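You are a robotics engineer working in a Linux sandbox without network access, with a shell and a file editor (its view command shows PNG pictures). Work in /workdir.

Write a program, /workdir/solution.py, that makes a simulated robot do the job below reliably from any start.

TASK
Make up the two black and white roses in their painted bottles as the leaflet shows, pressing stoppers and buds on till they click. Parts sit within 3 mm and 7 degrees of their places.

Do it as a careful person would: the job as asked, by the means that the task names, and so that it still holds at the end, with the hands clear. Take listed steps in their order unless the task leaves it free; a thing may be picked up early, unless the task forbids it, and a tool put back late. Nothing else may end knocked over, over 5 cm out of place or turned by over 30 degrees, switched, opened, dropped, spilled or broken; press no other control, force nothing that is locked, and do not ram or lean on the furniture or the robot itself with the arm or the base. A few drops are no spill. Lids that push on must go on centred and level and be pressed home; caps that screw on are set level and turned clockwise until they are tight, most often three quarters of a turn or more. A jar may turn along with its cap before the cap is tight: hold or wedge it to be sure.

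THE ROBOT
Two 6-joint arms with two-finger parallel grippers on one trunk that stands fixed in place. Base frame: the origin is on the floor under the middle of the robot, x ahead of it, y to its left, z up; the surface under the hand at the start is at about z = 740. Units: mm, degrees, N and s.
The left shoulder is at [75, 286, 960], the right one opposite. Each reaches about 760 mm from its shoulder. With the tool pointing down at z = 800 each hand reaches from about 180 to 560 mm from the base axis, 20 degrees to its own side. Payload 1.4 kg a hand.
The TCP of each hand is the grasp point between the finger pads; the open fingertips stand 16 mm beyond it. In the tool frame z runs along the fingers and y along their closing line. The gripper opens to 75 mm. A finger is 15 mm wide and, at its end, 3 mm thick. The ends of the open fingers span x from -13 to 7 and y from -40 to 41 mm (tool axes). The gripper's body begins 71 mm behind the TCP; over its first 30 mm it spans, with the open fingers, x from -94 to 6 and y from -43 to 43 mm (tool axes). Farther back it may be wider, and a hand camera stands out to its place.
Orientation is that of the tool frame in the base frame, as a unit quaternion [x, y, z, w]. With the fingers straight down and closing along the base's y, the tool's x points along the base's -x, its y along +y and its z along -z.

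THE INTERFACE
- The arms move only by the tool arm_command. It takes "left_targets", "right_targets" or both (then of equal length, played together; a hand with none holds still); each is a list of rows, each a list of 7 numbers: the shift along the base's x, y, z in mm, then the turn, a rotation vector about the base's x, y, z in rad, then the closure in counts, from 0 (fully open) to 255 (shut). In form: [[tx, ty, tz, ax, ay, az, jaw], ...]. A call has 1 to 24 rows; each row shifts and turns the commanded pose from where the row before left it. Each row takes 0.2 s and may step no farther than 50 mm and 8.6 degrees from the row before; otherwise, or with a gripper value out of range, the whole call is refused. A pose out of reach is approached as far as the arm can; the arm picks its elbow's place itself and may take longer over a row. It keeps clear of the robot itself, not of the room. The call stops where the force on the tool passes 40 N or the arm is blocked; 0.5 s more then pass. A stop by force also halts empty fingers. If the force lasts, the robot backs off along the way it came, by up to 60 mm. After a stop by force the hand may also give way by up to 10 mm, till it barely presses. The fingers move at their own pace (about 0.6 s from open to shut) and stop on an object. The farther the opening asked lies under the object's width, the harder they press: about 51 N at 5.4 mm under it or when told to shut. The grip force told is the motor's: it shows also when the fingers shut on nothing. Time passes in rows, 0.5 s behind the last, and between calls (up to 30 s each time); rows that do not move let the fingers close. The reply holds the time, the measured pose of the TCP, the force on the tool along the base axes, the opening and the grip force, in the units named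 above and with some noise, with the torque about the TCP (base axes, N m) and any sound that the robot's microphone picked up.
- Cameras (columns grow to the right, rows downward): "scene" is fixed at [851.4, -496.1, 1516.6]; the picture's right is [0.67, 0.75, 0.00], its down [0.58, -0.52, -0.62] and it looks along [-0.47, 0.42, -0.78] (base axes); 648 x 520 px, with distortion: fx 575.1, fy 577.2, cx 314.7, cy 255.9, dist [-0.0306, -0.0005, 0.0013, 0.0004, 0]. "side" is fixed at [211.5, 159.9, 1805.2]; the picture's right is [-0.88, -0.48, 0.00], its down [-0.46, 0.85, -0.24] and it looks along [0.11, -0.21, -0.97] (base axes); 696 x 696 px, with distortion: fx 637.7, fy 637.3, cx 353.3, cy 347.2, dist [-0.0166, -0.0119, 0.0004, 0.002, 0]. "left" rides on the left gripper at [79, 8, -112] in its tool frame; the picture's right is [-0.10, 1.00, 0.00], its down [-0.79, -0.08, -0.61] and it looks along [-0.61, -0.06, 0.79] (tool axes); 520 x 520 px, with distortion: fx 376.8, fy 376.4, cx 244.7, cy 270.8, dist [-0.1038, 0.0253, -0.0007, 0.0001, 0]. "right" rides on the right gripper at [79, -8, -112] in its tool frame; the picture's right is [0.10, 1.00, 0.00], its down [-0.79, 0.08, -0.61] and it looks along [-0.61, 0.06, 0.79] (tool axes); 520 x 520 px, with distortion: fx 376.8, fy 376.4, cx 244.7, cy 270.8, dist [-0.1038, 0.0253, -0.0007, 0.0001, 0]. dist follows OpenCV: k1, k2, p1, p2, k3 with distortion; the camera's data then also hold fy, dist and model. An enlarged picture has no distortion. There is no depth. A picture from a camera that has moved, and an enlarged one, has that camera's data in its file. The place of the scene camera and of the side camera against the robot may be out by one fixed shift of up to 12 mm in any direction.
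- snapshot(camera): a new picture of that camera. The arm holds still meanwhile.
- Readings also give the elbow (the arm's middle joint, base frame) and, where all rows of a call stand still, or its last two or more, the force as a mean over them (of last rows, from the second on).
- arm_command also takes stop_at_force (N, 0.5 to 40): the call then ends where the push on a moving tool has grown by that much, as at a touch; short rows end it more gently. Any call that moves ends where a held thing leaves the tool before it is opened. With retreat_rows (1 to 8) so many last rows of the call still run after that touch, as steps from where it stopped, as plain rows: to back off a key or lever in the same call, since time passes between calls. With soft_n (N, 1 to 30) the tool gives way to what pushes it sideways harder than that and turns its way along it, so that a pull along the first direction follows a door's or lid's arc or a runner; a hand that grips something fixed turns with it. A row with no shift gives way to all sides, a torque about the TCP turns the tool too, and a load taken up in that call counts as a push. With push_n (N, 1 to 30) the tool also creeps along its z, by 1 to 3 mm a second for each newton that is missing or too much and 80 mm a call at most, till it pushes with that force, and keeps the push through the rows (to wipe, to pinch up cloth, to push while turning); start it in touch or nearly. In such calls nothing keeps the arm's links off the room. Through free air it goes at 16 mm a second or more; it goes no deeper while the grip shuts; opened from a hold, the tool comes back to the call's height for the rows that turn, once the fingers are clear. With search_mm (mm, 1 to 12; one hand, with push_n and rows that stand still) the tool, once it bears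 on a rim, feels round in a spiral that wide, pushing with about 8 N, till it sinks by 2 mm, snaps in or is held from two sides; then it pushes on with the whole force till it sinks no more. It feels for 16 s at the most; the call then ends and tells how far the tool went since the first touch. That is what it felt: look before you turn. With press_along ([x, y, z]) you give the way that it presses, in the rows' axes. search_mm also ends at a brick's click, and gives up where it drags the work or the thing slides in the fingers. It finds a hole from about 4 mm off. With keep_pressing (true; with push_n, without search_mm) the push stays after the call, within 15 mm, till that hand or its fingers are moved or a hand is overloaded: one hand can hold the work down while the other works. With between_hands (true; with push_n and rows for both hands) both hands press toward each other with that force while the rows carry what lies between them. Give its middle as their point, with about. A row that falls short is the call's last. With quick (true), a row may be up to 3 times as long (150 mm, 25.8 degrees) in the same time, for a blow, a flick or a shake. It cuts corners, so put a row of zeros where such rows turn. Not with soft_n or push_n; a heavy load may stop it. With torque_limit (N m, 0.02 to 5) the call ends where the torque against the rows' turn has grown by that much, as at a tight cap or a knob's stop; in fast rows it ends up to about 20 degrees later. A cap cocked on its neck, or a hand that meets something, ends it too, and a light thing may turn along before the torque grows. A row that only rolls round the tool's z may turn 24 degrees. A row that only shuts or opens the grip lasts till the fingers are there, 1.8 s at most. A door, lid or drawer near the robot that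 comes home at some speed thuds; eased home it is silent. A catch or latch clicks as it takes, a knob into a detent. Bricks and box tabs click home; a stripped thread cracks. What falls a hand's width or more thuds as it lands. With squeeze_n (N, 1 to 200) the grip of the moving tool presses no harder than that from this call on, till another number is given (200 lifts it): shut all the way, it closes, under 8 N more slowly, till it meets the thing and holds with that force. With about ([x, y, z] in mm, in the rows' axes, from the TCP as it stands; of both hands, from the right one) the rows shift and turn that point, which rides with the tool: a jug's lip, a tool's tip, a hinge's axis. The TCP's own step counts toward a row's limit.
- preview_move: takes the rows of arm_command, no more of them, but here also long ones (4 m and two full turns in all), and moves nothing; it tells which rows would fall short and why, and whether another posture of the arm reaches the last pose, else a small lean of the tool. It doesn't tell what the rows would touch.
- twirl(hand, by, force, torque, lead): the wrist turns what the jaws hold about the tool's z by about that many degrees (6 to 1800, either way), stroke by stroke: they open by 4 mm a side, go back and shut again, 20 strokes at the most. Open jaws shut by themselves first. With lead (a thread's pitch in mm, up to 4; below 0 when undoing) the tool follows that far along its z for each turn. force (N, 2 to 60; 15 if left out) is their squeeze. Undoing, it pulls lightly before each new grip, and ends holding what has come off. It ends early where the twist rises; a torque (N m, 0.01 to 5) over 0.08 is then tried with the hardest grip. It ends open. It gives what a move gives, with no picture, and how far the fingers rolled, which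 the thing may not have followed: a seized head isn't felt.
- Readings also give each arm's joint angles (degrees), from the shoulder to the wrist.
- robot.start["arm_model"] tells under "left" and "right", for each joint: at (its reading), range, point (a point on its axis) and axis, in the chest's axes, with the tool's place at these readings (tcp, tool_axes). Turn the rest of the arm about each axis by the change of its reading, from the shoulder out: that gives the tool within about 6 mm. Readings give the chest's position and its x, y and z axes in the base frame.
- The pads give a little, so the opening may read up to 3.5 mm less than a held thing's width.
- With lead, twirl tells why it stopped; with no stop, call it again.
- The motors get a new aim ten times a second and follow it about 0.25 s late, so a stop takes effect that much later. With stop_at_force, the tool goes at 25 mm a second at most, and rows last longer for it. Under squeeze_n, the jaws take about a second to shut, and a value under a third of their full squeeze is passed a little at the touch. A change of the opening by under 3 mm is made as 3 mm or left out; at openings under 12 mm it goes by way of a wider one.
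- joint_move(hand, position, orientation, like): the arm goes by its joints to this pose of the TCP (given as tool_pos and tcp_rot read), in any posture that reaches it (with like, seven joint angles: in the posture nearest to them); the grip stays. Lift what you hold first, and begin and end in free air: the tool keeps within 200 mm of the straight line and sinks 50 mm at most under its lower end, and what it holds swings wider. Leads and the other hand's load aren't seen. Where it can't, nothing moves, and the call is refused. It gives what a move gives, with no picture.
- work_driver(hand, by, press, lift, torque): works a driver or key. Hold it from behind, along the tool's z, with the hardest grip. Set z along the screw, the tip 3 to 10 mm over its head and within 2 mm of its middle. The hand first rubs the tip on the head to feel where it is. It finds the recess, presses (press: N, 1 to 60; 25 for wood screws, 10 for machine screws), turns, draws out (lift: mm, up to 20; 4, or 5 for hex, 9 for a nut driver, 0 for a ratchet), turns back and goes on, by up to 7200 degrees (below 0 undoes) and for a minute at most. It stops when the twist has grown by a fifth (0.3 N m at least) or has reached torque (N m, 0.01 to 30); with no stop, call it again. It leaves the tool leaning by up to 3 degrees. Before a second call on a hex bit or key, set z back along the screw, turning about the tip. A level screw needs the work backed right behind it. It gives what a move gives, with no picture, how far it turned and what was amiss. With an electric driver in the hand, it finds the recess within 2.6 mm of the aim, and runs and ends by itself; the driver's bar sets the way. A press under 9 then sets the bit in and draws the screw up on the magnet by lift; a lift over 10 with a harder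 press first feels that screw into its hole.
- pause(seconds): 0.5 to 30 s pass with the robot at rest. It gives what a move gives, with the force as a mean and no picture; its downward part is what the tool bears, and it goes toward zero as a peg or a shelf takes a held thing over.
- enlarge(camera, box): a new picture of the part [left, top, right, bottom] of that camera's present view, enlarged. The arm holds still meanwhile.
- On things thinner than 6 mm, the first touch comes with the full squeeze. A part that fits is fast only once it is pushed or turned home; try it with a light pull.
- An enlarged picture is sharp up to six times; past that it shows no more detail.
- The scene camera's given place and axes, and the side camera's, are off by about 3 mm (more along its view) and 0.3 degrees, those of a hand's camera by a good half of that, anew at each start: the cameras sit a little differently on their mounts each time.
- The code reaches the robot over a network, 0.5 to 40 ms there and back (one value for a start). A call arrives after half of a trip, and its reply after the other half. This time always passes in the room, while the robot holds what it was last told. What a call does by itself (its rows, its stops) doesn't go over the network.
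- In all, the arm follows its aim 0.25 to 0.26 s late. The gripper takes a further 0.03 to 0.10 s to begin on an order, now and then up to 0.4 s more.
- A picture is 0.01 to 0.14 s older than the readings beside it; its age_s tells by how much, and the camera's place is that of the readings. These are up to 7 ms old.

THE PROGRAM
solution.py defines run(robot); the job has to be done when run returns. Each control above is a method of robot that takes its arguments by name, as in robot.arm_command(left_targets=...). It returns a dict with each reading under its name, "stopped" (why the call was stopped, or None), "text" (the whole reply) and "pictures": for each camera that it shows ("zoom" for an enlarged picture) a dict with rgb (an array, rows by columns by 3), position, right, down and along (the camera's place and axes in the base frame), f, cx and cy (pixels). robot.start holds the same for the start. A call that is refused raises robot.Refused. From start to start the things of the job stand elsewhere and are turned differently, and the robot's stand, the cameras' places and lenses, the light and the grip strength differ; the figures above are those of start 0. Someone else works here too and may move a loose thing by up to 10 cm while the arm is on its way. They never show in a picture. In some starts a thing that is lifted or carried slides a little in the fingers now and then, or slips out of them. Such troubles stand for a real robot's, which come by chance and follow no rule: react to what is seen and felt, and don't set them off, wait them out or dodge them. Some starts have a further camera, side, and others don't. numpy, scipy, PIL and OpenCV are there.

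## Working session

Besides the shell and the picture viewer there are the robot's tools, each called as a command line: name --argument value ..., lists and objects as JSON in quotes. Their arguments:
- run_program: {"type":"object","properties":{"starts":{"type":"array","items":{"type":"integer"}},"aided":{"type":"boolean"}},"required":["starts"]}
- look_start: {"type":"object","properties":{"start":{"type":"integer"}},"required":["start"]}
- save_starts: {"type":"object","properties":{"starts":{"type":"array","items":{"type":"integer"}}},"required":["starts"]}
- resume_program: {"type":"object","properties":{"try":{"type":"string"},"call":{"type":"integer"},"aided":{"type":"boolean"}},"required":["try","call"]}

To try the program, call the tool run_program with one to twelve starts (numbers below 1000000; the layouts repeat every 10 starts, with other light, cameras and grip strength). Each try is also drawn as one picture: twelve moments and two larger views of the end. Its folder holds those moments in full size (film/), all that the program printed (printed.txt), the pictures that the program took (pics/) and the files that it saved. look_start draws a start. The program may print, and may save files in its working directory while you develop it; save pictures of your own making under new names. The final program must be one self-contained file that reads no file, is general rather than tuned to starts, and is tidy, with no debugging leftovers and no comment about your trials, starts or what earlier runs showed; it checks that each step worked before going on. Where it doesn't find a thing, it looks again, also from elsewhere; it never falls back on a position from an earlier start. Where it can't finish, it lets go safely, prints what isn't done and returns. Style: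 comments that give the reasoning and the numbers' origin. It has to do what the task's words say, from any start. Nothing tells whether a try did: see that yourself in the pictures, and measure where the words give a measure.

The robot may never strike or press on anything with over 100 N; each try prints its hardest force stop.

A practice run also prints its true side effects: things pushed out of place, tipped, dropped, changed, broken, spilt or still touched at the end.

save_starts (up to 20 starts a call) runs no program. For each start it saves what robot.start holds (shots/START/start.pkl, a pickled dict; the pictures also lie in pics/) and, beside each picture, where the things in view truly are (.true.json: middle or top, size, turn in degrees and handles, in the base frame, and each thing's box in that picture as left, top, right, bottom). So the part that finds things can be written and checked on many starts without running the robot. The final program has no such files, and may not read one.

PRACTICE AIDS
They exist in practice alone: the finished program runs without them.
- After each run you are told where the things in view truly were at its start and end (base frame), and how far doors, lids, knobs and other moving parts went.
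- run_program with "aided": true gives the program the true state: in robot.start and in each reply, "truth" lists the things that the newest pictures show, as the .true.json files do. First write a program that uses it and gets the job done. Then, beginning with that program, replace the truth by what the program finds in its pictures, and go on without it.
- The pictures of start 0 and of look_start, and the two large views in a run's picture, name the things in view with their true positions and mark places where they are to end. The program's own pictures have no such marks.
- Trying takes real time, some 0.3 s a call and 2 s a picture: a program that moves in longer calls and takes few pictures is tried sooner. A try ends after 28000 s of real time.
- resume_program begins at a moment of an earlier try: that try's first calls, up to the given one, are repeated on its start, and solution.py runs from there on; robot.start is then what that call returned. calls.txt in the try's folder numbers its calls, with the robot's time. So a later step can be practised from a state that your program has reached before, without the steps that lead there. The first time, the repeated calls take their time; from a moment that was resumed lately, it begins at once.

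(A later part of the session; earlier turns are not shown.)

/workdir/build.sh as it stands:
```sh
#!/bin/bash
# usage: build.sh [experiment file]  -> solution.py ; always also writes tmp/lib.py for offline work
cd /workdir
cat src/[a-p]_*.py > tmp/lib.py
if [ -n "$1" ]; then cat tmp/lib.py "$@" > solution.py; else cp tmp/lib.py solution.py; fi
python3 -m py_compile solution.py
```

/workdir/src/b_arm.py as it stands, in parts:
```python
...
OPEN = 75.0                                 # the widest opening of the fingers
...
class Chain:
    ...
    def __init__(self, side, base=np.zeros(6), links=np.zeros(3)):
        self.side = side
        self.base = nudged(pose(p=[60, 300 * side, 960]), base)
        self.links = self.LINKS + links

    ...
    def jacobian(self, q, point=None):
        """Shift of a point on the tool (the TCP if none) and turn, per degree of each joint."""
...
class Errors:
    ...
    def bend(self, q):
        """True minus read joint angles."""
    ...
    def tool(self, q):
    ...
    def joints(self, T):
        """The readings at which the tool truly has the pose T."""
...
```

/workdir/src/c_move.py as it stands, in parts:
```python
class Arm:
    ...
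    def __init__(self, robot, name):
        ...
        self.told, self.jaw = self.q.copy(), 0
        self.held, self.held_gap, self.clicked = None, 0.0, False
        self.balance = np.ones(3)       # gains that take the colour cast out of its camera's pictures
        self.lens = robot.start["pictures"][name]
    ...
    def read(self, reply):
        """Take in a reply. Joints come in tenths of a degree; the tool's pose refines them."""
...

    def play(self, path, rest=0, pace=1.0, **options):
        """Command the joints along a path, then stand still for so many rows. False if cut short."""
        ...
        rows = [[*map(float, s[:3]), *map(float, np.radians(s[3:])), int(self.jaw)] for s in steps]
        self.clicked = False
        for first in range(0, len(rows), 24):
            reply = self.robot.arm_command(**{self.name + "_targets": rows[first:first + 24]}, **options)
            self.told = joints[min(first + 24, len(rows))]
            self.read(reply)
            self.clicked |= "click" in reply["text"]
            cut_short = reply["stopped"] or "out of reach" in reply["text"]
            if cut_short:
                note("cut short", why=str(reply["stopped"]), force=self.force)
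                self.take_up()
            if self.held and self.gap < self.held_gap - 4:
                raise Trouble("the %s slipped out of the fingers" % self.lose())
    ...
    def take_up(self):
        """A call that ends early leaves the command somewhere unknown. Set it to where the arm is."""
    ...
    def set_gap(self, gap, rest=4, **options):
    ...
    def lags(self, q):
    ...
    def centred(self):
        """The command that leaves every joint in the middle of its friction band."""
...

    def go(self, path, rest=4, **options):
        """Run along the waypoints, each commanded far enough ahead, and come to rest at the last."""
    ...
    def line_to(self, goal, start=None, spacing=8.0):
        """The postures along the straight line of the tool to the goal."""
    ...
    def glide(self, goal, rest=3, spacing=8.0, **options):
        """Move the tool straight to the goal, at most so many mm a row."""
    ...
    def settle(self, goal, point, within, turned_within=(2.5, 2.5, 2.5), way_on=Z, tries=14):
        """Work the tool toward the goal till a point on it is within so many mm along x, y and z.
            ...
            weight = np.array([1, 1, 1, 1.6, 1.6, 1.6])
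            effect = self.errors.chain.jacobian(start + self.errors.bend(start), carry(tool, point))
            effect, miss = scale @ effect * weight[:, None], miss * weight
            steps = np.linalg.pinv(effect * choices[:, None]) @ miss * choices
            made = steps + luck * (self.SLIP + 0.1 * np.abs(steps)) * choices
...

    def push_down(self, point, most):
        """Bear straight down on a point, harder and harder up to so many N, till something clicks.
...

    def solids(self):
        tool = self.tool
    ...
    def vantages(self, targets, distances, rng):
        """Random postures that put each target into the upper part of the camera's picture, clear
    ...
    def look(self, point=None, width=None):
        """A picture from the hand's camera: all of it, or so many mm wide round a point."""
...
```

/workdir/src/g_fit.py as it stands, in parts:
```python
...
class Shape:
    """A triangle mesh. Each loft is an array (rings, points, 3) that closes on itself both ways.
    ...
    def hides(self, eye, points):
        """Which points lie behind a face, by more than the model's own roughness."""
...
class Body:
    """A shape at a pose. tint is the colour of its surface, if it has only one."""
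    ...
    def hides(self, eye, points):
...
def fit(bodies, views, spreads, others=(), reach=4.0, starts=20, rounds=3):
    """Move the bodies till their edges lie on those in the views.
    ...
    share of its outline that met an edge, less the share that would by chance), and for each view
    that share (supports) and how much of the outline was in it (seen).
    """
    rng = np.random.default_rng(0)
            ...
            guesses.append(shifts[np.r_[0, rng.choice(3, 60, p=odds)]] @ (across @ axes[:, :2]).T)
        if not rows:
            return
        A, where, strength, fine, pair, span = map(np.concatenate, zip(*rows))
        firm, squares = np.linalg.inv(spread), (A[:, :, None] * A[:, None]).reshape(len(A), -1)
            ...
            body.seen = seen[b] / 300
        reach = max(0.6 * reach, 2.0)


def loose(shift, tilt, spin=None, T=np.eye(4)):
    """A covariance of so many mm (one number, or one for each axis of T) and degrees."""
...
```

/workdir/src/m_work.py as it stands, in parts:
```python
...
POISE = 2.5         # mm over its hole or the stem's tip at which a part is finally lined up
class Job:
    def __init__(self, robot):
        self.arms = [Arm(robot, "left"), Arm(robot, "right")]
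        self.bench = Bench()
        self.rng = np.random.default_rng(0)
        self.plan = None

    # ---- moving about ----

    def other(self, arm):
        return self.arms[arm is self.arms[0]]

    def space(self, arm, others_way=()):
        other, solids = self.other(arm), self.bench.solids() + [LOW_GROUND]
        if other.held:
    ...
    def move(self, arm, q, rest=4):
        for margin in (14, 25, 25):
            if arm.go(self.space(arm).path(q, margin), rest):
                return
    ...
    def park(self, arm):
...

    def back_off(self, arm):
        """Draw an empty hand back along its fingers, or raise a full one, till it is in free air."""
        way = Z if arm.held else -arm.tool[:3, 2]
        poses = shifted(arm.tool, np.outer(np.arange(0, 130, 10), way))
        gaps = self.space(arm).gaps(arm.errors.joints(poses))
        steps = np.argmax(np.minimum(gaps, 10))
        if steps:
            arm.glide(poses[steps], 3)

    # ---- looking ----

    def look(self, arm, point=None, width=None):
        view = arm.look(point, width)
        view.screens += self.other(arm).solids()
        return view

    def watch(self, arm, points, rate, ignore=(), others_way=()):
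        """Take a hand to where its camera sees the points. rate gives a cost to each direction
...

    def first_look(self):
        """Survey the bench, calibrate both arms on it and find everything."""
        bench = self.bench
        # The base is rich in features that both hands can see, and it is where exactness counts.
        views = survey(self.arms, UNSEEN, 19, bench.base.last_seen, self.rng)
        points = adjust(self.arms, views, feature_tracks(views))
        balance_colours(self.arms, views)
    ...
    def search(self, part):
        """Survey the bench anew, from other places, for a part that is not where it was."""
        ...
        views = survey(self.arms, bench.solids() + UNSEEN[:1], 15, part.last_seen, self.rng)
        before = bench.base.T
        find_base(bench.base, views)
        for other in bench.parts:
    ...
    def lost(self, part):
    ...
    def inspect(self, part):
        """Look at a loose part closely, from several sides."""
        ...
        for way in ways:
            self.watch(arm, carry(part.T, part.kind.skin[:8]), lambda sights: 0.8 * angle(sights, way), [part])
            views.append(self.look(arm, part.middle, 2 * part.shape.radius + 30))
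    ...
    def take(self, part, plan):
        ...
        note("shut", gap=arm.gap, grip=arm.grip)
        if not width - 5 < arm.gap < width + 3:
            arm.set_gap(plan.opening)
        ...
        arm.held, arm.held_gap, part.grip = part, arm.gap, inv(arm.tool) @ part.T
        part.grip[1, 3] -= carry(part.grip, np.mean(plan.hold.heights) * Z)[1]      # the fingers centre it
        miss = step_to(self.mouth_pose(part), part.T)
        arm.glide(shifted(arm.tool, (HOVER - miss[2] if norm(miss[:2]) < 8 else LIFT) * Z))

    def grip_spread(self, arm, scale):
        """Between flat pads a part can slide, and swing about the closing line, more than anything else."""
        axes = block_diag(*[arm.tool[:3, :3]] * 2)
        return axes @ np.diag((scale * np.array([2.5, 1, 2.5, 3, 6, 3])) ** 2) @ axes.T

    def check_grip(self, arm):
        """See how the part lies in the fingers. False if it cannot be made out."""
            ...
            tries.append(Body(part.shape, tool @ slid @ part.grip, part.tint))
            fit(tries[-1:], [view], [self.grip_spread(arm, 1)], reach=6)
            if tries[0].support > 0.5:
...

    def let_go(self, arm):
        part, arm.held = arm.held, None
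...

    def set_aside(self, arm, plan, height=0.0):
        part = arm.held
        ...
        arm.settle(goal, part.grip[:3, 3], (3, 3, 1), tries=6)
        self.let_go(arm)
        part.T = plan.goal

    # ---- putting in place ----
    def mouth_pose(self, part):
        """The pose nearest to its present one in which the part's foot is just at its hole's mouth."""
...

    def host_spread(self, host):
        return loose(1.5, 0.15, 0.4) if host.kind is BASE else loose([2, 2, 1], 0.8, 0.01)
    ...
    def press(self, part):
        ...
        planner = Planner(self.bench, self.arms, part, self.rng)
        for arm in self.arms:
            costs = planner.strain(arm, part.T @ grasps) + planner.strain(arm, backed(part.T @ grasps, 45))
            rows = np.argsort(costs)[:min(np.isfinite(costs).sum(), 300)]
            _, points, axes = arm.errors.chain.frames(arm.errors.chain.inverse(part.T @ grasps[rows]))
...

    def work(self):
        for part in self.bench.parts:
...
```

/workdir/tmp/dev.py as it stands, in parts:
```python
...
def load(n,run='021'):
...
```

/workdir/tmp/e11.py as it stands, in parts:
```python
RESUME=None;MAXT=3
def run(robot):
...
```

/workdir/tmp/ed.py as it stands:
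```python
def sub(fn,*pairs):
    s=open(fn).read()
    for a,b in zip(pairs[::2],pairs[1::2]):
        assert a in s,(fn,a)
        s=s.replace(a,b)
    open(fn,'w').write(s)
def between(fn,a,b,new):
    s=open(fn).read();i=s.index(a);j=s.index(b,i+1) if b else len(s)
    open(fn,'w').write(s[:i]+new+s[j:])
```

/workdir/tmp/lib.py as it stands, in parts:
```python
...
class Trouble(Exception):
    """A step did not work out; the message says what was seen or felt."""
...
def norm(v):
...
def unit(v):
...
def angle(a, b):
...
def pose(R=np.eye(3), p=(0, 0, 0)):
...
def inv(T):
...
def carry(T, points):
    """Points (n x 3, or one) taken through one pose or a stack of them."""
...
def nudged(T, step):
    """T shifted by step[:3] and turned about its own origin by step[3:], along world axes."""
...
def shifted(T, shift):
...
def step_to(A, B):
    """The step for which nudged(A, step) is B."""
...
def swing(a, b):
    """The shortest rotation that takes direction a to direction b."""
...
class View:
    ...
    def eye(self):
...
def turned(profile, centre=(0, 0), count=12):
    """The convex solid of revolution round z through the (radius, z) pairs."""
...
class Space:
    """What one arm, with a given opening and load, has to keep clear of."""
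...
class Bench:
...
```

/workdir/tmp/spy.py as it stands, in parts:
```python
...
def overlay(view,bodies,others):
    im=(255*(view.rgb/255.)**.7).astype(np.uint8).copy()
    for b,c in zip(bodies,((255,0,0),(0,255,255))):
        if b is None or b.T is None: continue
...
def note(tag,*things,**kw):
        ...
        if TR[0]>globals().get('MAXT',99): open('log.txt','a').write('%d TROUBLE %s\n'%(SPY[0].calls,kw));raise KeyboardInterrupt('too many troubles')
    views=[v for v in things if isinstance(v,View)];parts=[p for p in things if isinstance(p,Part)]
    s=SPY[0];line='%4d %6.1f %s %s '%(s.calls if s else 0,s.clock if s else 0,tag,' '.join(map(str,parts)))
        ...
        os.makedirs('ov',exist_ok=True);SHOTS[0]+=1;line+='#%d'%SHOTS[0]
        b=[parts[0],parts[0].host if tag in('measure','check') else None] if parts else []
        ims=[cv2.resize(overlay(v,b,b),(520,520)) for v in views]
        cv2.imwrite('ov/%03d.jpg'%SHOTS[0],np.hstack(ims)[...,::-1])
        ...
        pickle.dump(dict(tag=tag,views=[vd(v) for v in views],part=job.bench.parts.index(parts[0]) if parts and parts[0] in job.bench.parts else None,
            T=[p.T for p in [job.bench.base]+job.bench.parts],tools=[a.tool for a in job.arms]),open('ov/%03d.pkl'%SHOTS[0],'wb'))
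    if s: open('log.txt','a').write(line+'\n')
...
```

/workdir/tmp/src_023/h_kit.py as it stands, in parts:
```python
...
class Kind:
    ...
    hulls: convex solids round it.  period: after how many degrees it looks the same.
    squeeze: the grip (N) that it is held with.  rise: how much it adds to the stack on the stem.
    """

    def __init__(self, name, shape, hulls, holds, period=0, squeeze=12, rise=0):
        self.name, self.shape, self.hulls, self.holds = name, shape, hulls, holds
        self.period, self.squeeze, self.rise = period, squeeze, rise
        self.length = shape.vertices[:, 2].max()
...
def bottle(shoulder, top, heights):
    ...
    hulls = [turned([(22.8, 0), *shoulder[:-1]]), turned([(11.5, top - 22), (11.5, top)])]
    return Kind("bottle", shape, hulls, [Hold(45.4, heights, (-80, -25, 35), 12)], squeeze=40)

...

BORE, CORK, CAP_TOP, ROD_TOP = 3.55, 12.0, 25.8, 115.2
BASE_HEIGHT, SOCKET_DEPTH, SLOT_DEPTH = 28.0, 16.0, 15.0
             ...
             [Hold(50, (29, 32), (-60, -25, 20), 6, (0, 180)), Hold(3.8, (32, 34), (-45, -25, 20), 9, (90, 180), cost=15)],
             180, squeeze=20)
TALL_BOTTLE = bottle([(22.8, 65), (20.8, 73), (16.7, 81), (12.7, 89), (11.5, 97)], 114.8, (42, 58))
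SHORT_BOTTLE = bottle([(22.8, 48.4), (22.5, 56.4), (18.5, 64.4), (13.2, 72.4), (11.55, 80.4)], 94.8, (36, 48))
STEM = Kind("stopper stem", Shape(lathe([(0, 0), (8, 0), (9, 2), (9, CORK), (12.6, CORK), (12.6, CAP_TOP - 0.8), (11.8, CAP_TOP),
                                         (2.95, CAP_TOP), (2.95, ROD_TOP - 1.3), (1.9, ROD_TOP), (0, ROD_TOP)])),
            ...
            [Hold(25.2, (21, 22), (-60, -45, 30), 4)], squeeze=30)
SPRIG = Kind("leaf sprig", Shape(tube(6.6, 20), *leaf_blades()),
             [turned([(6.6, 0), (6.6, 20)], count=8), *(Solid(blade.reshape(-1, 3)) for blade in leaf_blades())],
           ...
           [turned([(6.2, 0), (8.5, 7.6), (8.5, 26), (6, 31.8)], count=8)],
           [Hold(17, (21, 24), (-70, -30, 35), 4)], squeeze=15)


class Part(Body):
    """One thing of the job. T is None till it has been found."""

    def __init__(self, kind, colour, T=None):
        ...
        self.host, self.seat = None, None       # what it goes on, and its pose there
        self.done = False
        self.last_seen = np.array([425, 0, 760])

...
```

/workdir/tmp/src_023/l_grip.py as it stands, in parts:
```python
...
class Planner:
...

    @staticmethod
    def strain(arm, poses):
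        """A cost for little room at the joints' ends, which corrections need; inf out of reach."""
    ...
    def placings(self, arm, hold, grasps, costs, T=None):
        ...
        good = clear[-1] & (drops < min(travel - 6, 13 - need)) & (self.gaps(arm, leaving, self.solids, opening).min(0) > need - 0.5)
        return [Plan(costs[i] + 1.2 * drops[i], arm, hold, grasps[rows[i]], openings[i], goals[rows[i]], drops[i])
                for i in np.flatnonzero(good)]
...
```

View /workdir/tmp/a.png

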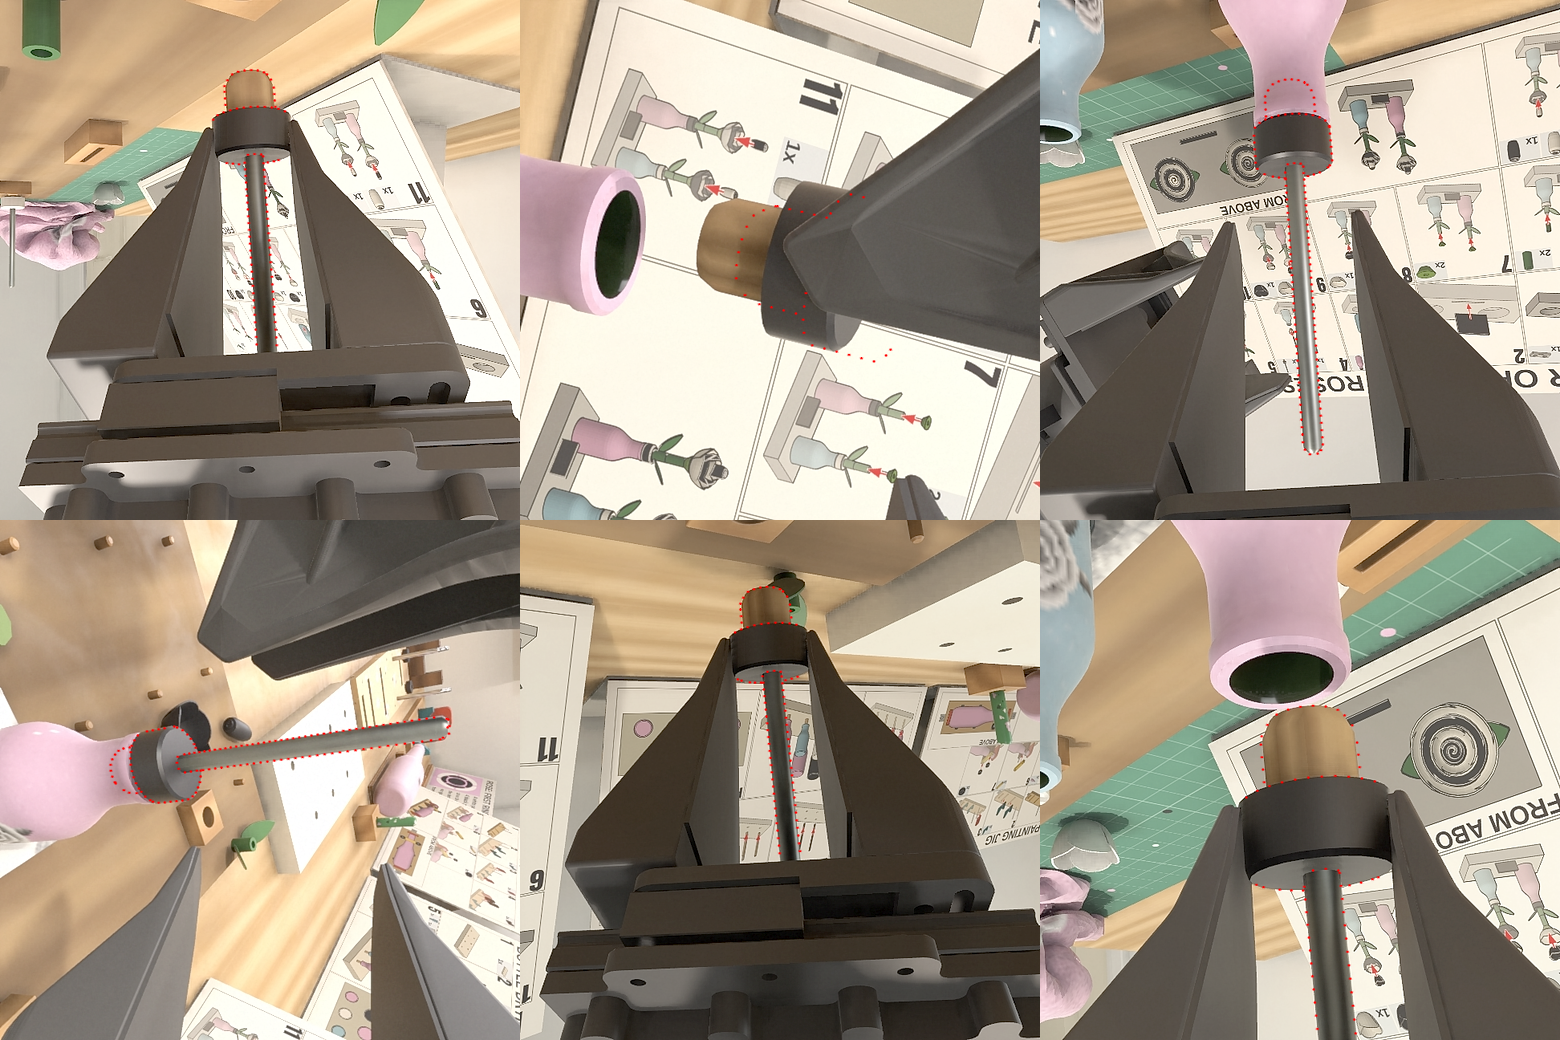

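```bash
cd /workdir && cat > tmp/t.py <<'EOF'
exec(open('/workdir/tmp/ed.py').read())
sub('src/b_arm.py',
"""        self.base = nudged(pose(p=[60, 300 * side, 960]), base)
""","""        self.base = self.home = nudged(pose(p=[60, 300 * side, 960]), base)
""")
sub('src/c_move.py',
"""        self.held, self.held_gap, self.clicked = None, 0.0, False
""","""        self.other, self.held, self.held_gap, self.clicks = None, None, 0.0, 0
""",
"""        self.clicked = False
        for first""","""        for first""",
"""            self.read(reply)
            self.clicked |= "click" in reply["text"]
""","""            self.read(reply)
            self.other.read(reply)          # an idle arm creeps toward its command
            self.clicks += "click" in reply["text"]
""",
"self.gap < self.held_gap - 4:","self.gap < max(self.held_gap - 4, 0.3 * self.held_gap):",
"""    def play(self, path""","""    def trim(self, correction=None):
        \"\"\"Move the arm's model so that it agrees with the pictures just here; with None, undo that.\"\"\"
        chain = self.errors.chain
        chain.base = chain.home if correction is None else correction @ chain.base

    def play(self, path""",
"""    def go(self, path""","""    def relax(self, rest=1):
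        \"\"\"Take the load off whatever the tool bears on, and keep the joints from creeping.\"\"\"
        self.play(np.linspace(self.told, self.centred(), 3)[1:], rest)

    def effect(self, point):
        \"\"\"How a point on the tool shifts and turns with each joint.\"\"\"
        return self.errors.chain.jacobian(self.q + self.errors.bend(self.q), point)

    def go(self, path""",
"""            effect = self.errors.chain.jacobian(start + self.errors.bend(start), carry(tool, point))
            effect, miss = scale @ effect * weight[:, None], miss * weight
""","""            effect, miss = scale @ self.effect(carry(tool, point)) * weight[:, None], miss * weight
""")
between('src/c_move.py',"    def push_down","    def solids",'''    def dip(self, point, depth):
        """Lower a point on the tool by the shoulder alone, for then no other joint can stick or jump.
        Returns how far it sank. If it meets something, it bears on that with 4 N at most."""
        height, middle, shoulder = carry(self.tool, point)[2], self.centred(), np.eye(6)[1]
        per_mm, band = -1 / self.effect(carry(self.tool, point))[2, 1], self.lags(self.q).mean(0)
        for extra in (1, 3.5, 6, 8.5):          # the arm gives about 2 mm to each newton
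            self.play(np.linspace(self.told, middle + shoulder * (band + (depth + extra) * per_mm), 4)[1:], 2)
            sunk = height - carry(self.tool, point)[2]
            if sunk > depth - 1:
                break
        return sunk

    def push_down(self, point, most):
        """Bear straight down on a point, harder and harder up to so many N, till something clicks.

        A lower command alone would also shove sideways, the wrist being so much softer than the
        arm. So each joint is commanded ahead by what it gives under its share of the force, and
        the wrist steers against any drift that remains.
        """
        start, rest, effect, clicks = self.q, self.centred(), self.effect(point)[:3], self.clicks
        torque, steer = np.degrees(-effect[2]) / 1000, np.zeros(6)
        note("press", levers=torque * 1000, q=start)
        for force in np.arange(4, most + 1, 2.0):
            clicked = self.clicks > clicks          # one more step follows a click, to be sure it is home
            whole = self.play([rest + steer + force * torque * (self.GIVE + self.FLEX)], 1)
            drift = effect @ (self.q - start - (force - 4) * torque * self.FLEX)
            note("push", force=force, felt=self.force, drift=drift, dq=self.q - start, steer=steer[3:5], click=self.clicks - clicks)
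            if clicked or not whole or norm(drift[:2]) > 9:
                break
            steer[3:5] -= 0.7 * np.linalg.solve(effect[:2, 3:5], drift[:2])
        self.play(np.linspace(self.told, rest, 6)[1:], 1)
        return self.clicks > clicks

''')
sub('src/g_fit.py',
"""    that share (supports) and how much of the outline was in it (seen).
""","""    that share (supports) and how much of the outline was in it (seen). Returns how far the bodies
    appear shifted in each view.
""",
"""        if not rows:
            return
""","""        if not rows:
            break
""",
"""        reach = max(0.6 * reach, 2.0)
""","""        reach = max(0.6 * reach, 2.0)
    return [view.T[:3, :2] @ slip for view, slip in zip(views, moved[slips:depths].reshape(-1, 2))]
""")
sub('src/h_kit.py',
"3.55, 12.0, 25.8, 115.2","3.55, 14.0, 26.0, 115.2",
"""squeeze: the grip (N) that it is held with.  rise: how much it adds to the stack on the stem.
""","""squeeze: the grip (N) that it is held with.  rise: how much it adds to the stack on the stem.
    ledges: at what depths it can catch on its way in, and how far off centre it may be there.
""",
"period=0, squeeze=12, rise=0):","period=0, squeeze=12, rise=0, ledges=((0, 1.6),)):",
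"self.period, self.squeeze, self.rise = period, squeeze, rise","self.period, self.squeeze, self.rise, self.ledges = period, squeeze, rise, ledges",
"(-80, -25, 35), 12)], squeeze=40)","(-80, -25, 35), 12)], squeeze=40,\n                ledges=((0, 1.8), (5, 0.4)))",
"180, squeeze=20)","180, squeeze=20, ledges=((0, 0.4),))",
"[Hold(17, (21, 24), (-70, -30, 35), 4)]","[Hold(17, (23, 27), (-70, -25, 35), 4)]")
between('src/h_kit.py','STEM = Kind','SPRIG = Kind','''STEM = Kind("stopper stem", Shape(lathe([(0, 0), (6.45, 0), (7.95, 2.7), (7.95, CORK), (12.3, CORK), (12.3, CAP_TOP - 0.8),
                                         (11.5, CAP_TOP), (2.95, CAP_TOP), (2.95, ROD_TOP - 1.8), (1.9, ROD_TOP), (0, ROD_TOP)])),
            [turned([(12.3, CORK), (12.3, CAP_TOP)]), turned([(3, CAP_TOP), (3, ROD_TOP)], count=6)],
            [Hold(5.9, (38, 46), (-45, -20, -8), hull=1), Hold(24.6, (21, 22), (-60, -45, 30), 4, cost=25)], squeeze=30)
''')
sub('src/l_grip.py',
"""        return [Plan(costs[i] + 1.2""","""        good &= (drops < 1) | (self.kind not in PRESSED)
        return [Plan(costs[i] + 1.2""")
sub('src/h_kit.py',"""

class Part(Body)""","""PRESSED = (STEM, BUD)


class Part(Body)""")
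sub('src/m_work.py',
"""        self.bench = Bench()
""","""        for arm, other in (self.arms, self.arms[::-1]):
            arm.other = other
        self.bench = Bench()
""",
"""    def other(self, arm):
        return self.arms[arm is self.arms[0]]

""","","self.other(arm)","arm.other",
"""        for margin in (14, 25, 25):
""","""        arm.trim()
        for margin in (14, 25, 25):
""",
"""        # The base is rich""","""        for arm in self.arms:
            arm.take_up()
        # The base is rich""")
between('src/m_work.py','    def back_off','    # ---- looking','''    def back_off(self, arm):
        """Draw an empty hand back, or raise a full one, till it is in free air."""
        across, _, along = arm.tool[:3, :3].T
        ways = [Z] if arm.held else unit([-along, across - along, -across - along, across, -across, Z])
        poses = shifted(arm.tool, np.arange(0, 130, 8)[:, None, None] * ways)
        gaps = self.space(arm).gaps(arm.errors.joints(poses).reshape(-1, 6)).reshape(poses.shape[:2])
        if arm.held:
            gaps[0] = min(gaps[0], gaps[gaps > -50].min(initial=0))      # its load may be in a hole or on the stem
        free = np.logical_and.accumulate(gaps > np.minimum(gaps[0], 3) - 1)
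        best = np.unravel_index(np.argmax(np.where(free, np.minimum(gaps, 12), -99)), gaps.shape)
        if best[0]:
            arm.glide(poses[best])

''')
between('src/m_work.py','    def watch','    def first_look','''    def watch(self, arm, targets, rate, others_way=()):
        """Take a hand to where its camera sees the targets: for each of some things, points in it.
        rate gives a cost to each direction from which it might look."""
        middle, other = np.vstack(list(targets.values())).mean(0), arm.other
        arm.trim()
        q, cameras = arm.vantages(np.tile(middle, (8000, 1)), (180, 380), self.rng)
        space = self.space(arm, others_way)
        valid = space.within_limits(q)
        q, eyes = q[valid], cameras[valid, :3, 3]
        costs = rate(unit(eyes - middle)) + 0.07 * norm(eyes - middle) + 0.04 * np.abs(q - arm.q).max(1)
        order = np.argsort(costs)[:1200]
        order = order[space.gaps(q[order]) > 16][:80]
        screens = {*self.bench.screens(), *targets, self.bench.leaflet, *other.solids()}
        centres, radii = Space(other, []).spheres(other.q)
        for i in order:
            for thing, points in targets.items():
                costs[i] += 60 * np.any([screen.hides(eyes[i], points) for screen in screens - {thing}], 0).mean()
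            offsets = centres[radii > 13] - eyes[i]
            in_line = norm(np.cross(offsets, unit(middle - eyes[i]))) < radii[radii > 13]
            costs[i] += 80 * (in_line & (norm(offsets) < norm(middle - eyes[i]))).any()
        for i in sorted(order, key=costs.__getitem__)[:4]:
            try:
                return self.move(arm, q[i])
            except Trouble:
                continue
        raise Trouble("the %s hand finds no place to look from" % arm.name)

''')
sub('src/m_work.py',
"self.watch(arm, carry(part.T, part.kind.skin[:8]), lambda sights: 0.8 * angle(sights, way), [part])",
"self.watch(arm, {part: carry(part.T, part.kind.skin[:8])}, lambda sights: 0.8 * angle(sights, way))",
"if not width - 5 < arm.gap < width + 3:","if not max(width - 5, 0.8) < arm.gap < width + 3:",
"""        part.grip[1, 3] -= carry(part.grip, np.mean(plan.hold.heights) * Z)[1]      # the fingers centre it
""","""        # The fingers centre the part and square it to their pads.
        spot, axis = carry(part.grip, np.mean(plan.hold.heights) * Z), part.grip[:3, 2]
        part.grip = pose(swing(axis, axis * [1, 0, 1]), spot * [1, 0, 1]) @ shifted(part.grip, -spot)
""",
"np.array([2.5, 1, 2.5, 3, 6, 3])","np.array([2.5, 1, 2.5, 2, 6, 2])",
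"""    def grip_spread(self, arm, scale):""","""    @staticmethod
    def grip_spread(arm):""",
"(scale * np.array([2.5, 1, 2.5, 2, 6, 2])) ** 2","np.array([2.5, 1, 2.5, 2, 6, 2]) ** 2",
"self.grip_spread(arm, 1)]","self.grip_spread(arm)]")
between('src/m_work.py','    def let_go','    def set_aside','''    def let_go(self, arm, at):
        """Leave the part at that pose. The fingers open as far as gives them most room on both sides."""
        arm.relax()
        part, arm.held = arm.held, None
        part.T, part.grip = at, None
        way = backed(arm.tool, np.array([0, 8, 20, 40])[:, None])
        things = [solid for solid in self.bench.solids() if solid.high[2] > BOARD_TOP + 3]
        openings = np.minimum(self.plan.hold.width + LET_GO + np.array([0, 4, 9, 15]), OPEN)
        arm.set_gap(max(openings, key=lambda opening: Planner.gaps(arm, way, things, opening).min()))
        arm.glide(way[-1])
        self.back_off(arm)

''')
sub('src/m_work.py',"""        self.let_go(arm)
        part.T = plan.goal
""","""        self.let_go(arm, plan.goal)
""")
between('src/m_work.py','    def host_spread','    def work','''    def compare(self, part, views, spread, scales):
        """Fit a part and its host to the same views, allowing more and more error till their edges are met.

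        The first view is the working hand's and the last the onlooker's. The host stays where it is
        known to be, so whatever it seems to have moved is an error of the arms. Returns the part's
        pose, corrections for the two arms, and which views show the part and which the host.
        """
        host = part.host
        # The stem ends up hidden in the petals, but the last part on it tells where it is.
        things = [part, host] + [top for top in self.bench.parts if top.done and top.host is host and host.kind is STEM][-1:]
        own = loose(2, 0.3, 0.6) if host.kind is BASE else loose(2.5, 0.6, 0.01)
        tied = len(things) - 1
        fits = []
        for scale in scales:
            bodies = [Body(thing.shape, thing.T, thing.tint) for thing in things]
            for view in views:
                view.doubt = 0.15 if view is views[0] else 3 * scale
            hosts = np.kron(np.ones((tied, tied)), scale ** 2 * own) + np.kron(np.diag(range(tied)), loose(0.5, 1, 4))
            slips = fit(bodies, views, [scale ** 2 * spread, hosts], self.bench.screens(things), reach=3 + 5 * scale, starts=14)
            supports, seen = np.array([(body.supports, body.seen) for body in bodies]).transpose(1, 0, 2)
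            fits.append(((supports * np.minimum(seen, 0.2)).sum() * 0.9 ** len(fits), bodies, slips, supports, seen))
            if not ((supports < FOUND) & (seen > 0.1)).any():
                break
        _, bodies, slips, supports, seen = max(fits, key=lambda entry: entry[0])
        back = host.T @ inv(bodies[1].T)
        shown = (supports > FOUND) & (seen > 0.04)
        note("compare", part, *views, bodies=bodies, support=supports, seen=seen, fits=len(fits), moved=step_to(part.T, bodies[0].T),
             host=step_to(*(shifted(T, T[:3, :3] @ (part.seat[:3, 3] + self.bench.travel(part) * Z)) for T in (host.T, bodies[1].T))), slip=slips[-1])
        return back @ bodies[0].T, (back, back @ pose(p=-slips[-1])), shown[0], shown[1:].any(0)

    def adopt(self, arm, part, T, corrections):
        for looker, correction in zip((arm, arm.other), corrections):
            looker.trim(correction)
        part.T = T
        if arm.held:
            part.grip = inv(arm.tool) @ T

    def triangulate(self, arm, part, targets, frame, spread, slope, others_way=()):
        """Find a part against its host, the other hand looking on from as many places as it takes
        till two views from differing sides show both. frame: the middle and width of the pictures."""
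        others, good = [], [carry(arm.tool @ arm.errors.mount, 0 * Z)]
        for _ in range(4):
            sides = unit((np.reshape(good, (-1, 3)) - frame[0]) * [1, 1, 0])

            def rate(ways):
                cost = 60 * ((unit(ways * [1, 1, 0]) @ sides.T) ** 2).sum(1) + 0.3 * np.abs(90 - angle(ways, Z) - slope)
                return cost + sum(50 * np.exp(-angle(ways, view.eye - frame[0]) / 20) for view in others)

            self.watch(arm.other, targets, rate, others_way)
            others.append(self.look(arm.other, *frame))
            views = [self.look(arm, *frame), *others]
            T, corrections, shows_part, shows_host = self.compare(part, views, spread, (1, 2))
            good = [view.eye for view, both in zip(views, shows_part & shows_host) if both]
            if any(30 < angle(*((np.array(pair) - frame[0]) * [1, 1, 0])) < 150 for pair in itertools.combinations(good, 2)):
                return self.adopt(arm, part, T, corrections)
            if len(others) > 1 and not shows_part.any():
                break
        self.stale |= not shows_host.any()
        raise Trouble("the %s cannot be made out against the %s" % (part, part.host))

    def frame(self, arm, part):
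        """The middle and width of pictures that show a held part and the mouth under it."""
        part.T = arm.tool @ part.grip
        mouth, top = self.mouth_pose(part)[:3, 3], carry(part.T, min(part.kind.length, 45) * Z)
        low = mouth - (20 if part.host.kind is STEM else 14) * Z
        return (top + low) / 2, max(norm(top - low) + 16, np.ptp(part.shape.vertices[:, :2]) + 20)

    def hover(self, arm, part, plan):
        """Hold the part a little over its hole or the stem's tip, and measure where it is."""
        arm.relax()
        frame = self.frame(arm, part)
        mouth = self.mouth_pose(part)[:3, 3]
        depths = [1, 3, 6] if part.host.kind is STEM else [-1]
        targets = {part: carry(part.T, np.outer([1, 6], Z)), part.host: mouth - np.outer(depths, Z)}
        way = arm.line_to(plan.goal @ inv(part.grip), spacing=35)
        self.triangulate(arm, part, targets, frame, self.grip_spread(arm), 35 if part.host.kind is BASE else 22, way)

    def line_up(self, arm, part, depth, play):
        """Poise the part so that a dip takes it through the middle of the ledge at that depth."""
        within = max(0.22, 0.35 * play)
        turned_within = np.array((1, 1, 0.4) if part.kind is PLATE else (1.3, 1.3, 2.0))
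        poise = 1.6 if depth else POISE
        for attempt in range(5):
            ledge = shifted(self.mouth_pose(part), -depth * Z)
            down = arm.effect(ledge[:3, 3])[:3, 1]
            goal = shifted(ledge, poise * down / down[2]) @ inv(part.grip)
            if norm(step_to(arm.tool, goal)[:3]) > 8:
                arm.glide(shifted(goal, 3 * Z), 1)
            ok = arm.settle(goal, part.grip[:3, 3], (within, within, 0.45 * poise), turned_within, down)
            arm.play([], 2)
            note("settled", ok=ok, miss=step_to(goal @ part.grip, arm.tool @ part.grip))
            frame = self.frame(arm, part)
            views = [self.look(looker, *frame) for looker in (arm, arm.other)]
            T, corrections, shows_part, _ = self.compare(part, views, self.grip_spread(arm), (0.2, 1))
            if not shows_part.any():
                return False
            self.adopt(arm, part, T, corrections)
            miss, slack = step_to(shifted(self.mouth_pose(part), -depth * Z), part.T), 1.4 + 0.25 * attempt
            note("lined", miss=miss, aim=miss[:3] - down * miss[2] / down[2])
            if miss[2] < poise + 2 and norm(miss[:3] - down * miss[2] / down[2]) < slack * within \\
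                    and (np.abs(miss[3:]) < slack * turned_within).all():
                return True
        return False

    def depth(self, arm, part):
        """How far a held part has gone in."""
        part.T = arm.tool @ part.grip
        return self.mouth_pose(part)[2, 3] - part.T[2, 3]

    def enter(self, arm, part):
        """Work the part past each ledge. A light dip shows whether it is over the hole."""
        for depth, play in part.kind.ledges:
            beyond = 4.5 if depth == part.kind.ledges[-1][0] else 2.8
            for _ in range(3 if play < 1 else 1):
                if not self.line_up(arm, part, depth, play):
                    return False
                arm.dip(part.grip[:3, 3], depth + beyond - self.depth(arm, part))
                passed = self.depth(arm, part) > depth + 0.55 * beyond
                note("dipped", force=arm.force, off=step_to(self.mouth_pose(part), part.T), passed=passed)
                arm.relax()
                if passed:
                    break
            else:
                return False
        return True

    def lower(self, arm, part, drop):
        """Run the part down to so far above its place, in steps short enough to do no harm if it jams."""
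        axis, mouth = part.host.T[:3, 2], self.mouth_pose(part)
        end, stalls = self.bench.travel(part) - drop, 0
        while (depth := self.depth(arm, part)) < end - 2.5:
            arm.glide(shifted(mouth, -min(depth + 16, end) * axis) @ inv(part.grip), 2, spacing=4)
            note("down", force=arm.force, off=step_to(shifted(mouth, -min(depth + 16, end) * axis), arm.tool @ part.grip))
            if self.depth(arm, part) < min(depth + 6, end - 2.5):
                stalls += 1
                if stalls > 3:
                    return False
                arm.settle(shifted(mouth, (1 - self.depth(arm, part)) * axis) @ inv(part.grip), part.grip[:3, 3], (0.5, 0.5, 2), (1, 1, 2), tries=6)
                arm.dip(part.grip[:3, 3], min(4, end - self.depth(arm, part)))
        return True

    def press(self, arm, part):
        """Press a stopper or a bud home while it is still in the fingers. True if it clicked."""
        arm.set_gap(0, 5, squeeze_n=200)
        arm.held_gap = arm.gap
        for _ in range(3):
            seat = shifted(self.mouth_pose(part), -self.bench.travel(part) * part.host.T[:3, 2])
            arm.settle(shifted(seat, 1.5 * Z) @ inv(part.grip), part.grip[:3, 3], (0.7, 0.7, 1.5), (1.3, 1.3, 3), tries=8)
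            clicks = arm.clicks
            arm.dip(part.grip[:3, 3], self.bench.travel(part) - self.depth(arm, part) + 1.5)
            note("landed", off=step_to(seat, arm.tool @ part.grip), gap=arm.gap)
            arm.push_down(seat[:3, 3] + part.kind.length / 4 * Z, 38)
            note("pressed", off=step_to(seat, arm.tool @ part.grip), gap=arm.gap, clicks=arm.clicks - clicks)
            if arm.clicks > clicks:
                return True
        return False

    def put_in(self, arm, part, plan):
        above = shifted(plan.goal, (self.bench.travel(part) + HOVER) * Z)
        self.park(arm.other)
        self.move(arm, arm.errors.joints(above @ inv(part.grip)))
        for _ in range(3):
            self.hover(arm, part, plan)
            if self.enter(arm, part) and self.lower(arm, part, plan.drop):
                break
            arm.glide(shifted(self.mouth_pose(part), HOVER * Z) @ inv(part.grip))
        else:
            raise Trouble("the %s would not go in" % part)
        part.clicked = part.kind in PRESSED and self.press(arm, part)
        part.T = arm.tool @ part.grip
        self.let_go(arm, shifted(self.mouth_pose(part), -self.bench.travel(part) * part.host.T[:3, 2]))

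    def check(self, arm, part):
        """See from two sides that the part sits in its place."""
        frame = part.middle, 2 * part.shape.radius + 50
        try:
            self.triangulate(arm, part, {part: carry(part.T, part.kind.skin[:10])}, frame, loose([2.5, 2.5, 3.5], 3, 6), 35)
        except Trouble:
            raise self.lost(part) from None
        miss = step_to(self.mouth_pose(part), part.T) + np.r_[self.bench.travel(part) * part.host.T[:3, 2], 0, 0, 0]
        note("check", part, off=miss, tilt=angle(part.T[:3, 2], Z))
        if norm(miss[:3]) > 3.5 or norm(miss[3:]) > 6:
            raise Trouble("the %s does not sit right" % part)

    # ---- the whole of one part ----

    def advance(self, part):
        """Take the part one stage further; it is done when it sits in its place."""
        arm = next((arm for arm in self.arms if arm.held), None)
        fresh = arm is None
        if fresh:
            if part.T is None or self.stale:
                self.search(part)
            self.inspect(part)
            self.plan = Planner(self.bench, self.arms, part, self.rng).plan()
            arm = self.plan.arm
            note("plan", part, arm=arm.name, pitch=np.degrees(np.arctan2(self.plan.grasp[2, 0], -self.plan.grasp[2, 2])), width=self.plan.hold.width, opening=self.plan.opening, drop=self.plan.drop, cost=self.plan.cost, goal=self.plan.goal[:3, 3], tilt=angle(self.plan.goal[:3, 2], Z))
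            self.take(part, self.plan)
        known = self.check_grip(arm)
        slid = step_to(inv(self.plan.grasp), part.grip)
        if not (fresh and known and norm(slid[:3]) < 4 and norm(slid[3:]) < 8):
            self.plan = Planner(self.bench, self.arms, part, self.rng).onward(arm, self.plan.hold, known and fresh)
            note("replan", drop=self.plan.drop, cost=self.plan.cost, goal=self.plan.goal[:3, 3], slid=slid)
        if self.plan.drop is None:
            return self.set_aside(arm, self.plan, 0 if known else 8)
        self.put_in(arm, part, self.plan)
        self.check(arm, part)
        part.done = True

''')
sub('src/m_work.py',"""        self.plan = None
""","""        self.plan = None
        self.stale = False          # whether the base may have been moved since it was last found
""",
"""        before = bench.base.T
        find_base""","""        before, self.stale = bench.base.T, False
        find_base""",
"""        bench = self.bench
        views = survey(self.arms, bench.solids()""","""        bench = self.bench
        for arm in self.arms:
            arm.trim()
        views = survey(self.arms, bench.solids()""")
sub('src/h_kit.py',"        self.done = False\n","        self.done = self.clicked = False\n")
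sub('tmp/spy.py',
"    views=[v for v in things if isinstance(v,View)]","    bodies=kw.pop('bodies',None)\n    views=[v for v in things if isinstance(v,View)]",
"((255,0,0),(0,255,255))","((255,0,0),(0,255,255),(255,255,0))",
"b=[parts[0],parts[0].host if tag in('measure','check') else None] if parts else []\n        ims=[cv2.resize(overlay(v,b,b),(520,520)) for v in views]",
"b=bodies or parts[:1];rest=[p for p in JOB[0].bench.parts if p.done and p is not parts[0].host and all(p.shape is not c.shape for c in b)]\n        ims=[cv2.resize(overlay(v,b,b+rest),(520,520)) for v in views]",
"tools=[a.tool for a in job.arms])","tools=[a.tool for a in job.arms],bodies=[c.T for c in b],done=[p.done for p in job.bench.parts])")
EOF
python3 tmp/t.py && ./build.sh tmp/spy.py tmp/e11.py && cat tmp/tp.py && grep -n "self.other(" src/*.py
```

```text
from dev import *
import dev; dev.note=lambda *a,**k:None
def mkjob(n):
    d,V,P,T=load(n);job=Job(Fake(d['start']))
    for a,e in zip(job.arms,d['errs']): a.errors=Errors(a.side,a.given_mount,e);a.q=PARKED.copy()
    b=job.bench;Ts=pickle.load(open(f'found{n}.pkl','rb'))
    for p,t in zip([b.base]+b.parts,Ts): p.T=t
    b.leaflet=find_leaflet(P);b.board=b.base.T;b.clutter=[Solid(c.clip(None,780)) for c in Ts[-1] if c[:,0].min()>235]
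    return job
def pitch(pl): return np.degrees(np.arctan2(pl.grasp[2,0],-pl.grasp[2,2]))
def chain(job,p):
    s=[];T0=p.T
    for k in range(5):
        try: pl=Planner(job.bench,job.arms,p,job.rng).plan()
        except Trouble: return '[NONE %s %s]'%(p,'>'.join(s))
        if pl.drop is None: s.append('%s%d(t%d)'%(pl.arm.name[0],pitch(pl),angle(pl.goal[:3,2],Z)));p.T=pl.goal
        else: return '>'.join(s+['%s%d$%d'%(pl.arm.name[0],pitch(pl),pl.cost)])
    return '[LOOP %s %s]'%(p,'>'.join(s))
if __name__=='__main__':
  for n in sys.argv[1:]:
    job=mkjob(n);b=job.bench;out=[];t=time.time()
    for p in b.parts:
        T0=p.T
        for flip in ((0,1) if p.kind is BUD else (0,)):
            if flip: p.T=T0@BUD.end_over_end
            out.append(chain(job,p))
        p.T=b.place_of(p);p.done=True
    print(n,'%.0fs'%(time.time()-t),' '.join(out),flush=True)
```

```bash
cd /workdir && grep -n '^        "' tmp/src_023/b_arm.py | cut -c1-70; cd tmp; python3 -c "
import pickle;print(len(pickle.load(open('../runs/021_start30/survey.pkl','rb'))['errs'][0]))"
```

```text
26:        """The tool's pose, and for each joint a point on its axis 
44:        """Shift of a point on the tool (the TCP if none) and turn,
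50:        """Joints for tool poses, elbow up; NaN where the pose is t
73:        "zero": ([0] * 6, [1, 1, 1.5, 3, 3, 3]),                   
74:        "base": ([0] * 6, [7, 7, 4, 0.4, 0.6, 0.4]),               
75:        "links": ([0] * 3, [1.5] * 3),                             
76:        "mount": ([0] * 6, [2, 2, 2, 0.25, 0.25, 0.25]),           
77:        "sag": ([0, 0.11, -0.15, 0.8, 0.9, 0], [1e-3, 0.06, 0.08, 0
78:        "gain": ([0, -0.55, 0, 0, 0, 0], [0.15, 0.3, 0.25, 0.3, 0.2
79:        "play": ([0.17, 0.06, 0.04, 0.04, 0.07, 0.07], [0.03] * 6),
91:        """True minus read joint angles. slack tells to which side 
105:        """The readings at which the tool truly has the pose T."""
39
```

```bash
cd /workdir/tmp && sed -i 's/Errors(a.side,a.given_mount,e)/Errors(a.side,a.given_mount,e[:33])/' tp.py && (python3 tp.py 30 31 32 33 34 > tfa.txt 2>&1 & python3 tp.py 35 36 37 38 39 > tfb.txt 2>&1; wait); cat tfa.txt tfb.txt
```

```text
30 29s l-31$11 l-91(t89)>r-66$33 r-32$11 l-19$6 r-20$6 l-27$8 r-27$17 l-24$8 r-29$10 l-25$15 r-19$10 r-37$17 l-33$14 l-25$16 r-22$15 r-37$26 [NONE black small cup ] l-62$29 l-95(t89)>l-69$35 r-88(t89)>r-67$28 l-62$76
31 30s l-43$43 l-24$7 r-23$7 l-19$6 r-19$6 l-38$14 r-32$14 l-28$9 r-25$11 l-25$14 r-20$12 r-38$16 l-40$16 r-54$36 r-23$16 r-37$25 r-28$22 l-66$36 l107(t89)>l-62$27 r95(t89)>r93(t89)>r-61$38 r-65$38
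32 24s r-28$12 l-121(t89)>l-68$25 r-105(t90)>r-55$32 l-19$6 r-19$6 l-34$13 r-28$17 l-25$10 r-24$7 l-21$11 r-17$9 r-35$15 l-32$15 l-23$15 r-26$17 l-24$19 l-34$28 l-67$35 l-66$27 r-62$35 r-69$47
33 34s l-39$16 l-51$51 r-24$8 l-20$6 r-23$8 l-109(t75)>r-54$36 r-33$12 l-30$10 r-32$11 l-29$16 r-32$17 r-50$23 l-38$16 l73(t65)>l-54$27 r-34$21 l-30$21 l-50$37 l-68$69 r88(t89)>r-60$35 r-126(t89)>r-67$45 r69(t89)>r-53$26
34 23s r-25$8 l-24$7 r-25$7 l-24$9 r-20$6 r-37$34 r-26$9 r-32$11 r-24$7 l-34$18 r-16$10 r-33$13 r-40$20 r-32$20 r-17$14 r-37$27 r-41$27 l-65$49 l80(t89)>l-66$29 r94(t89)>r-52$27 r-69$37
35 29s l-46$52 l-31$10 r-24$7 l-20$6 r-26$10 l-29$19 r-54$21 l-80(t90)>l-64$67 r-35$13 l-30$16 r-43$29 l-31$13 l-38$16 r-54$35 r-37$23 l-33$22 l-40$26 l-69$34 l105(t89)>l-69$35 r-103(t89)>r-69$29 r-59$40
36 23s r-31$12 l-24$7 r-24$7 l-19$6 r-19$6 l-27$8 r-28$10 l-25$7 r-25$8 l-26$16 r-19$10 r-37$16 r-27$11 l-26$17 r-28$18 r-35$24 r-24$21 l-99(t89)>l-65$31 l-55$35 r101(t89)>r-61$32 r-69$47
37 20s r-25$8 l-34$12 r-24$7 l-22$8 r-20$6 l-46$18 r-34$11 l-34$12 r-23$11 r-29$23 r-13$8 r-29$13 l-43$18 r-33$20 r-89(t65)>r-35$21 r-30$21 r-19$16 l-66$27 l-67$46 r-63$53 r-85(t89)>r-69$34
38 37s l-24$8 l-102(t90)>l-69$41 r-25$7 l-19$6 r-19$6 l-29$9 r-27$12 l-25$7 r-28$9 l72(t59)>r-55$29 r-24$16 r-43$21 l-27$11 l-19$14 r-90(t65)>r-39$22 r-43$28 l-26$21 l-89(t89)>l-69$30 l97(t89)>l-69$35 r-63$32 r-65$29
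39 23s r-38$16 l-31$10 r-24$7 l-26$10 r-20$7 l-44$30 r-31$11 l-37$13 r-26$8 l-37$22 r-26$14 r-42$18 r-46$20 l-39$23 r-37$23 r-38$27 r-33$23 l86(t89)>l-65$29 l-89(t89)>l-53$32 r104(t89)>r-66$34 r-53$43
```

```bash
cd /workdir && sed -i 's/^RESUME=None;MAXT=3/RESUME=None;MAXT=6/' tmp/e11.py && ./build.sh tmp/spy.py tmp/e11.py && (python3 -m pyflakes tmp/lib.py 2>&1 | grep -v "'note'" | head); python3 --version
```

```text
python3.13: No module named pyflakes
Python 3.13.15
```

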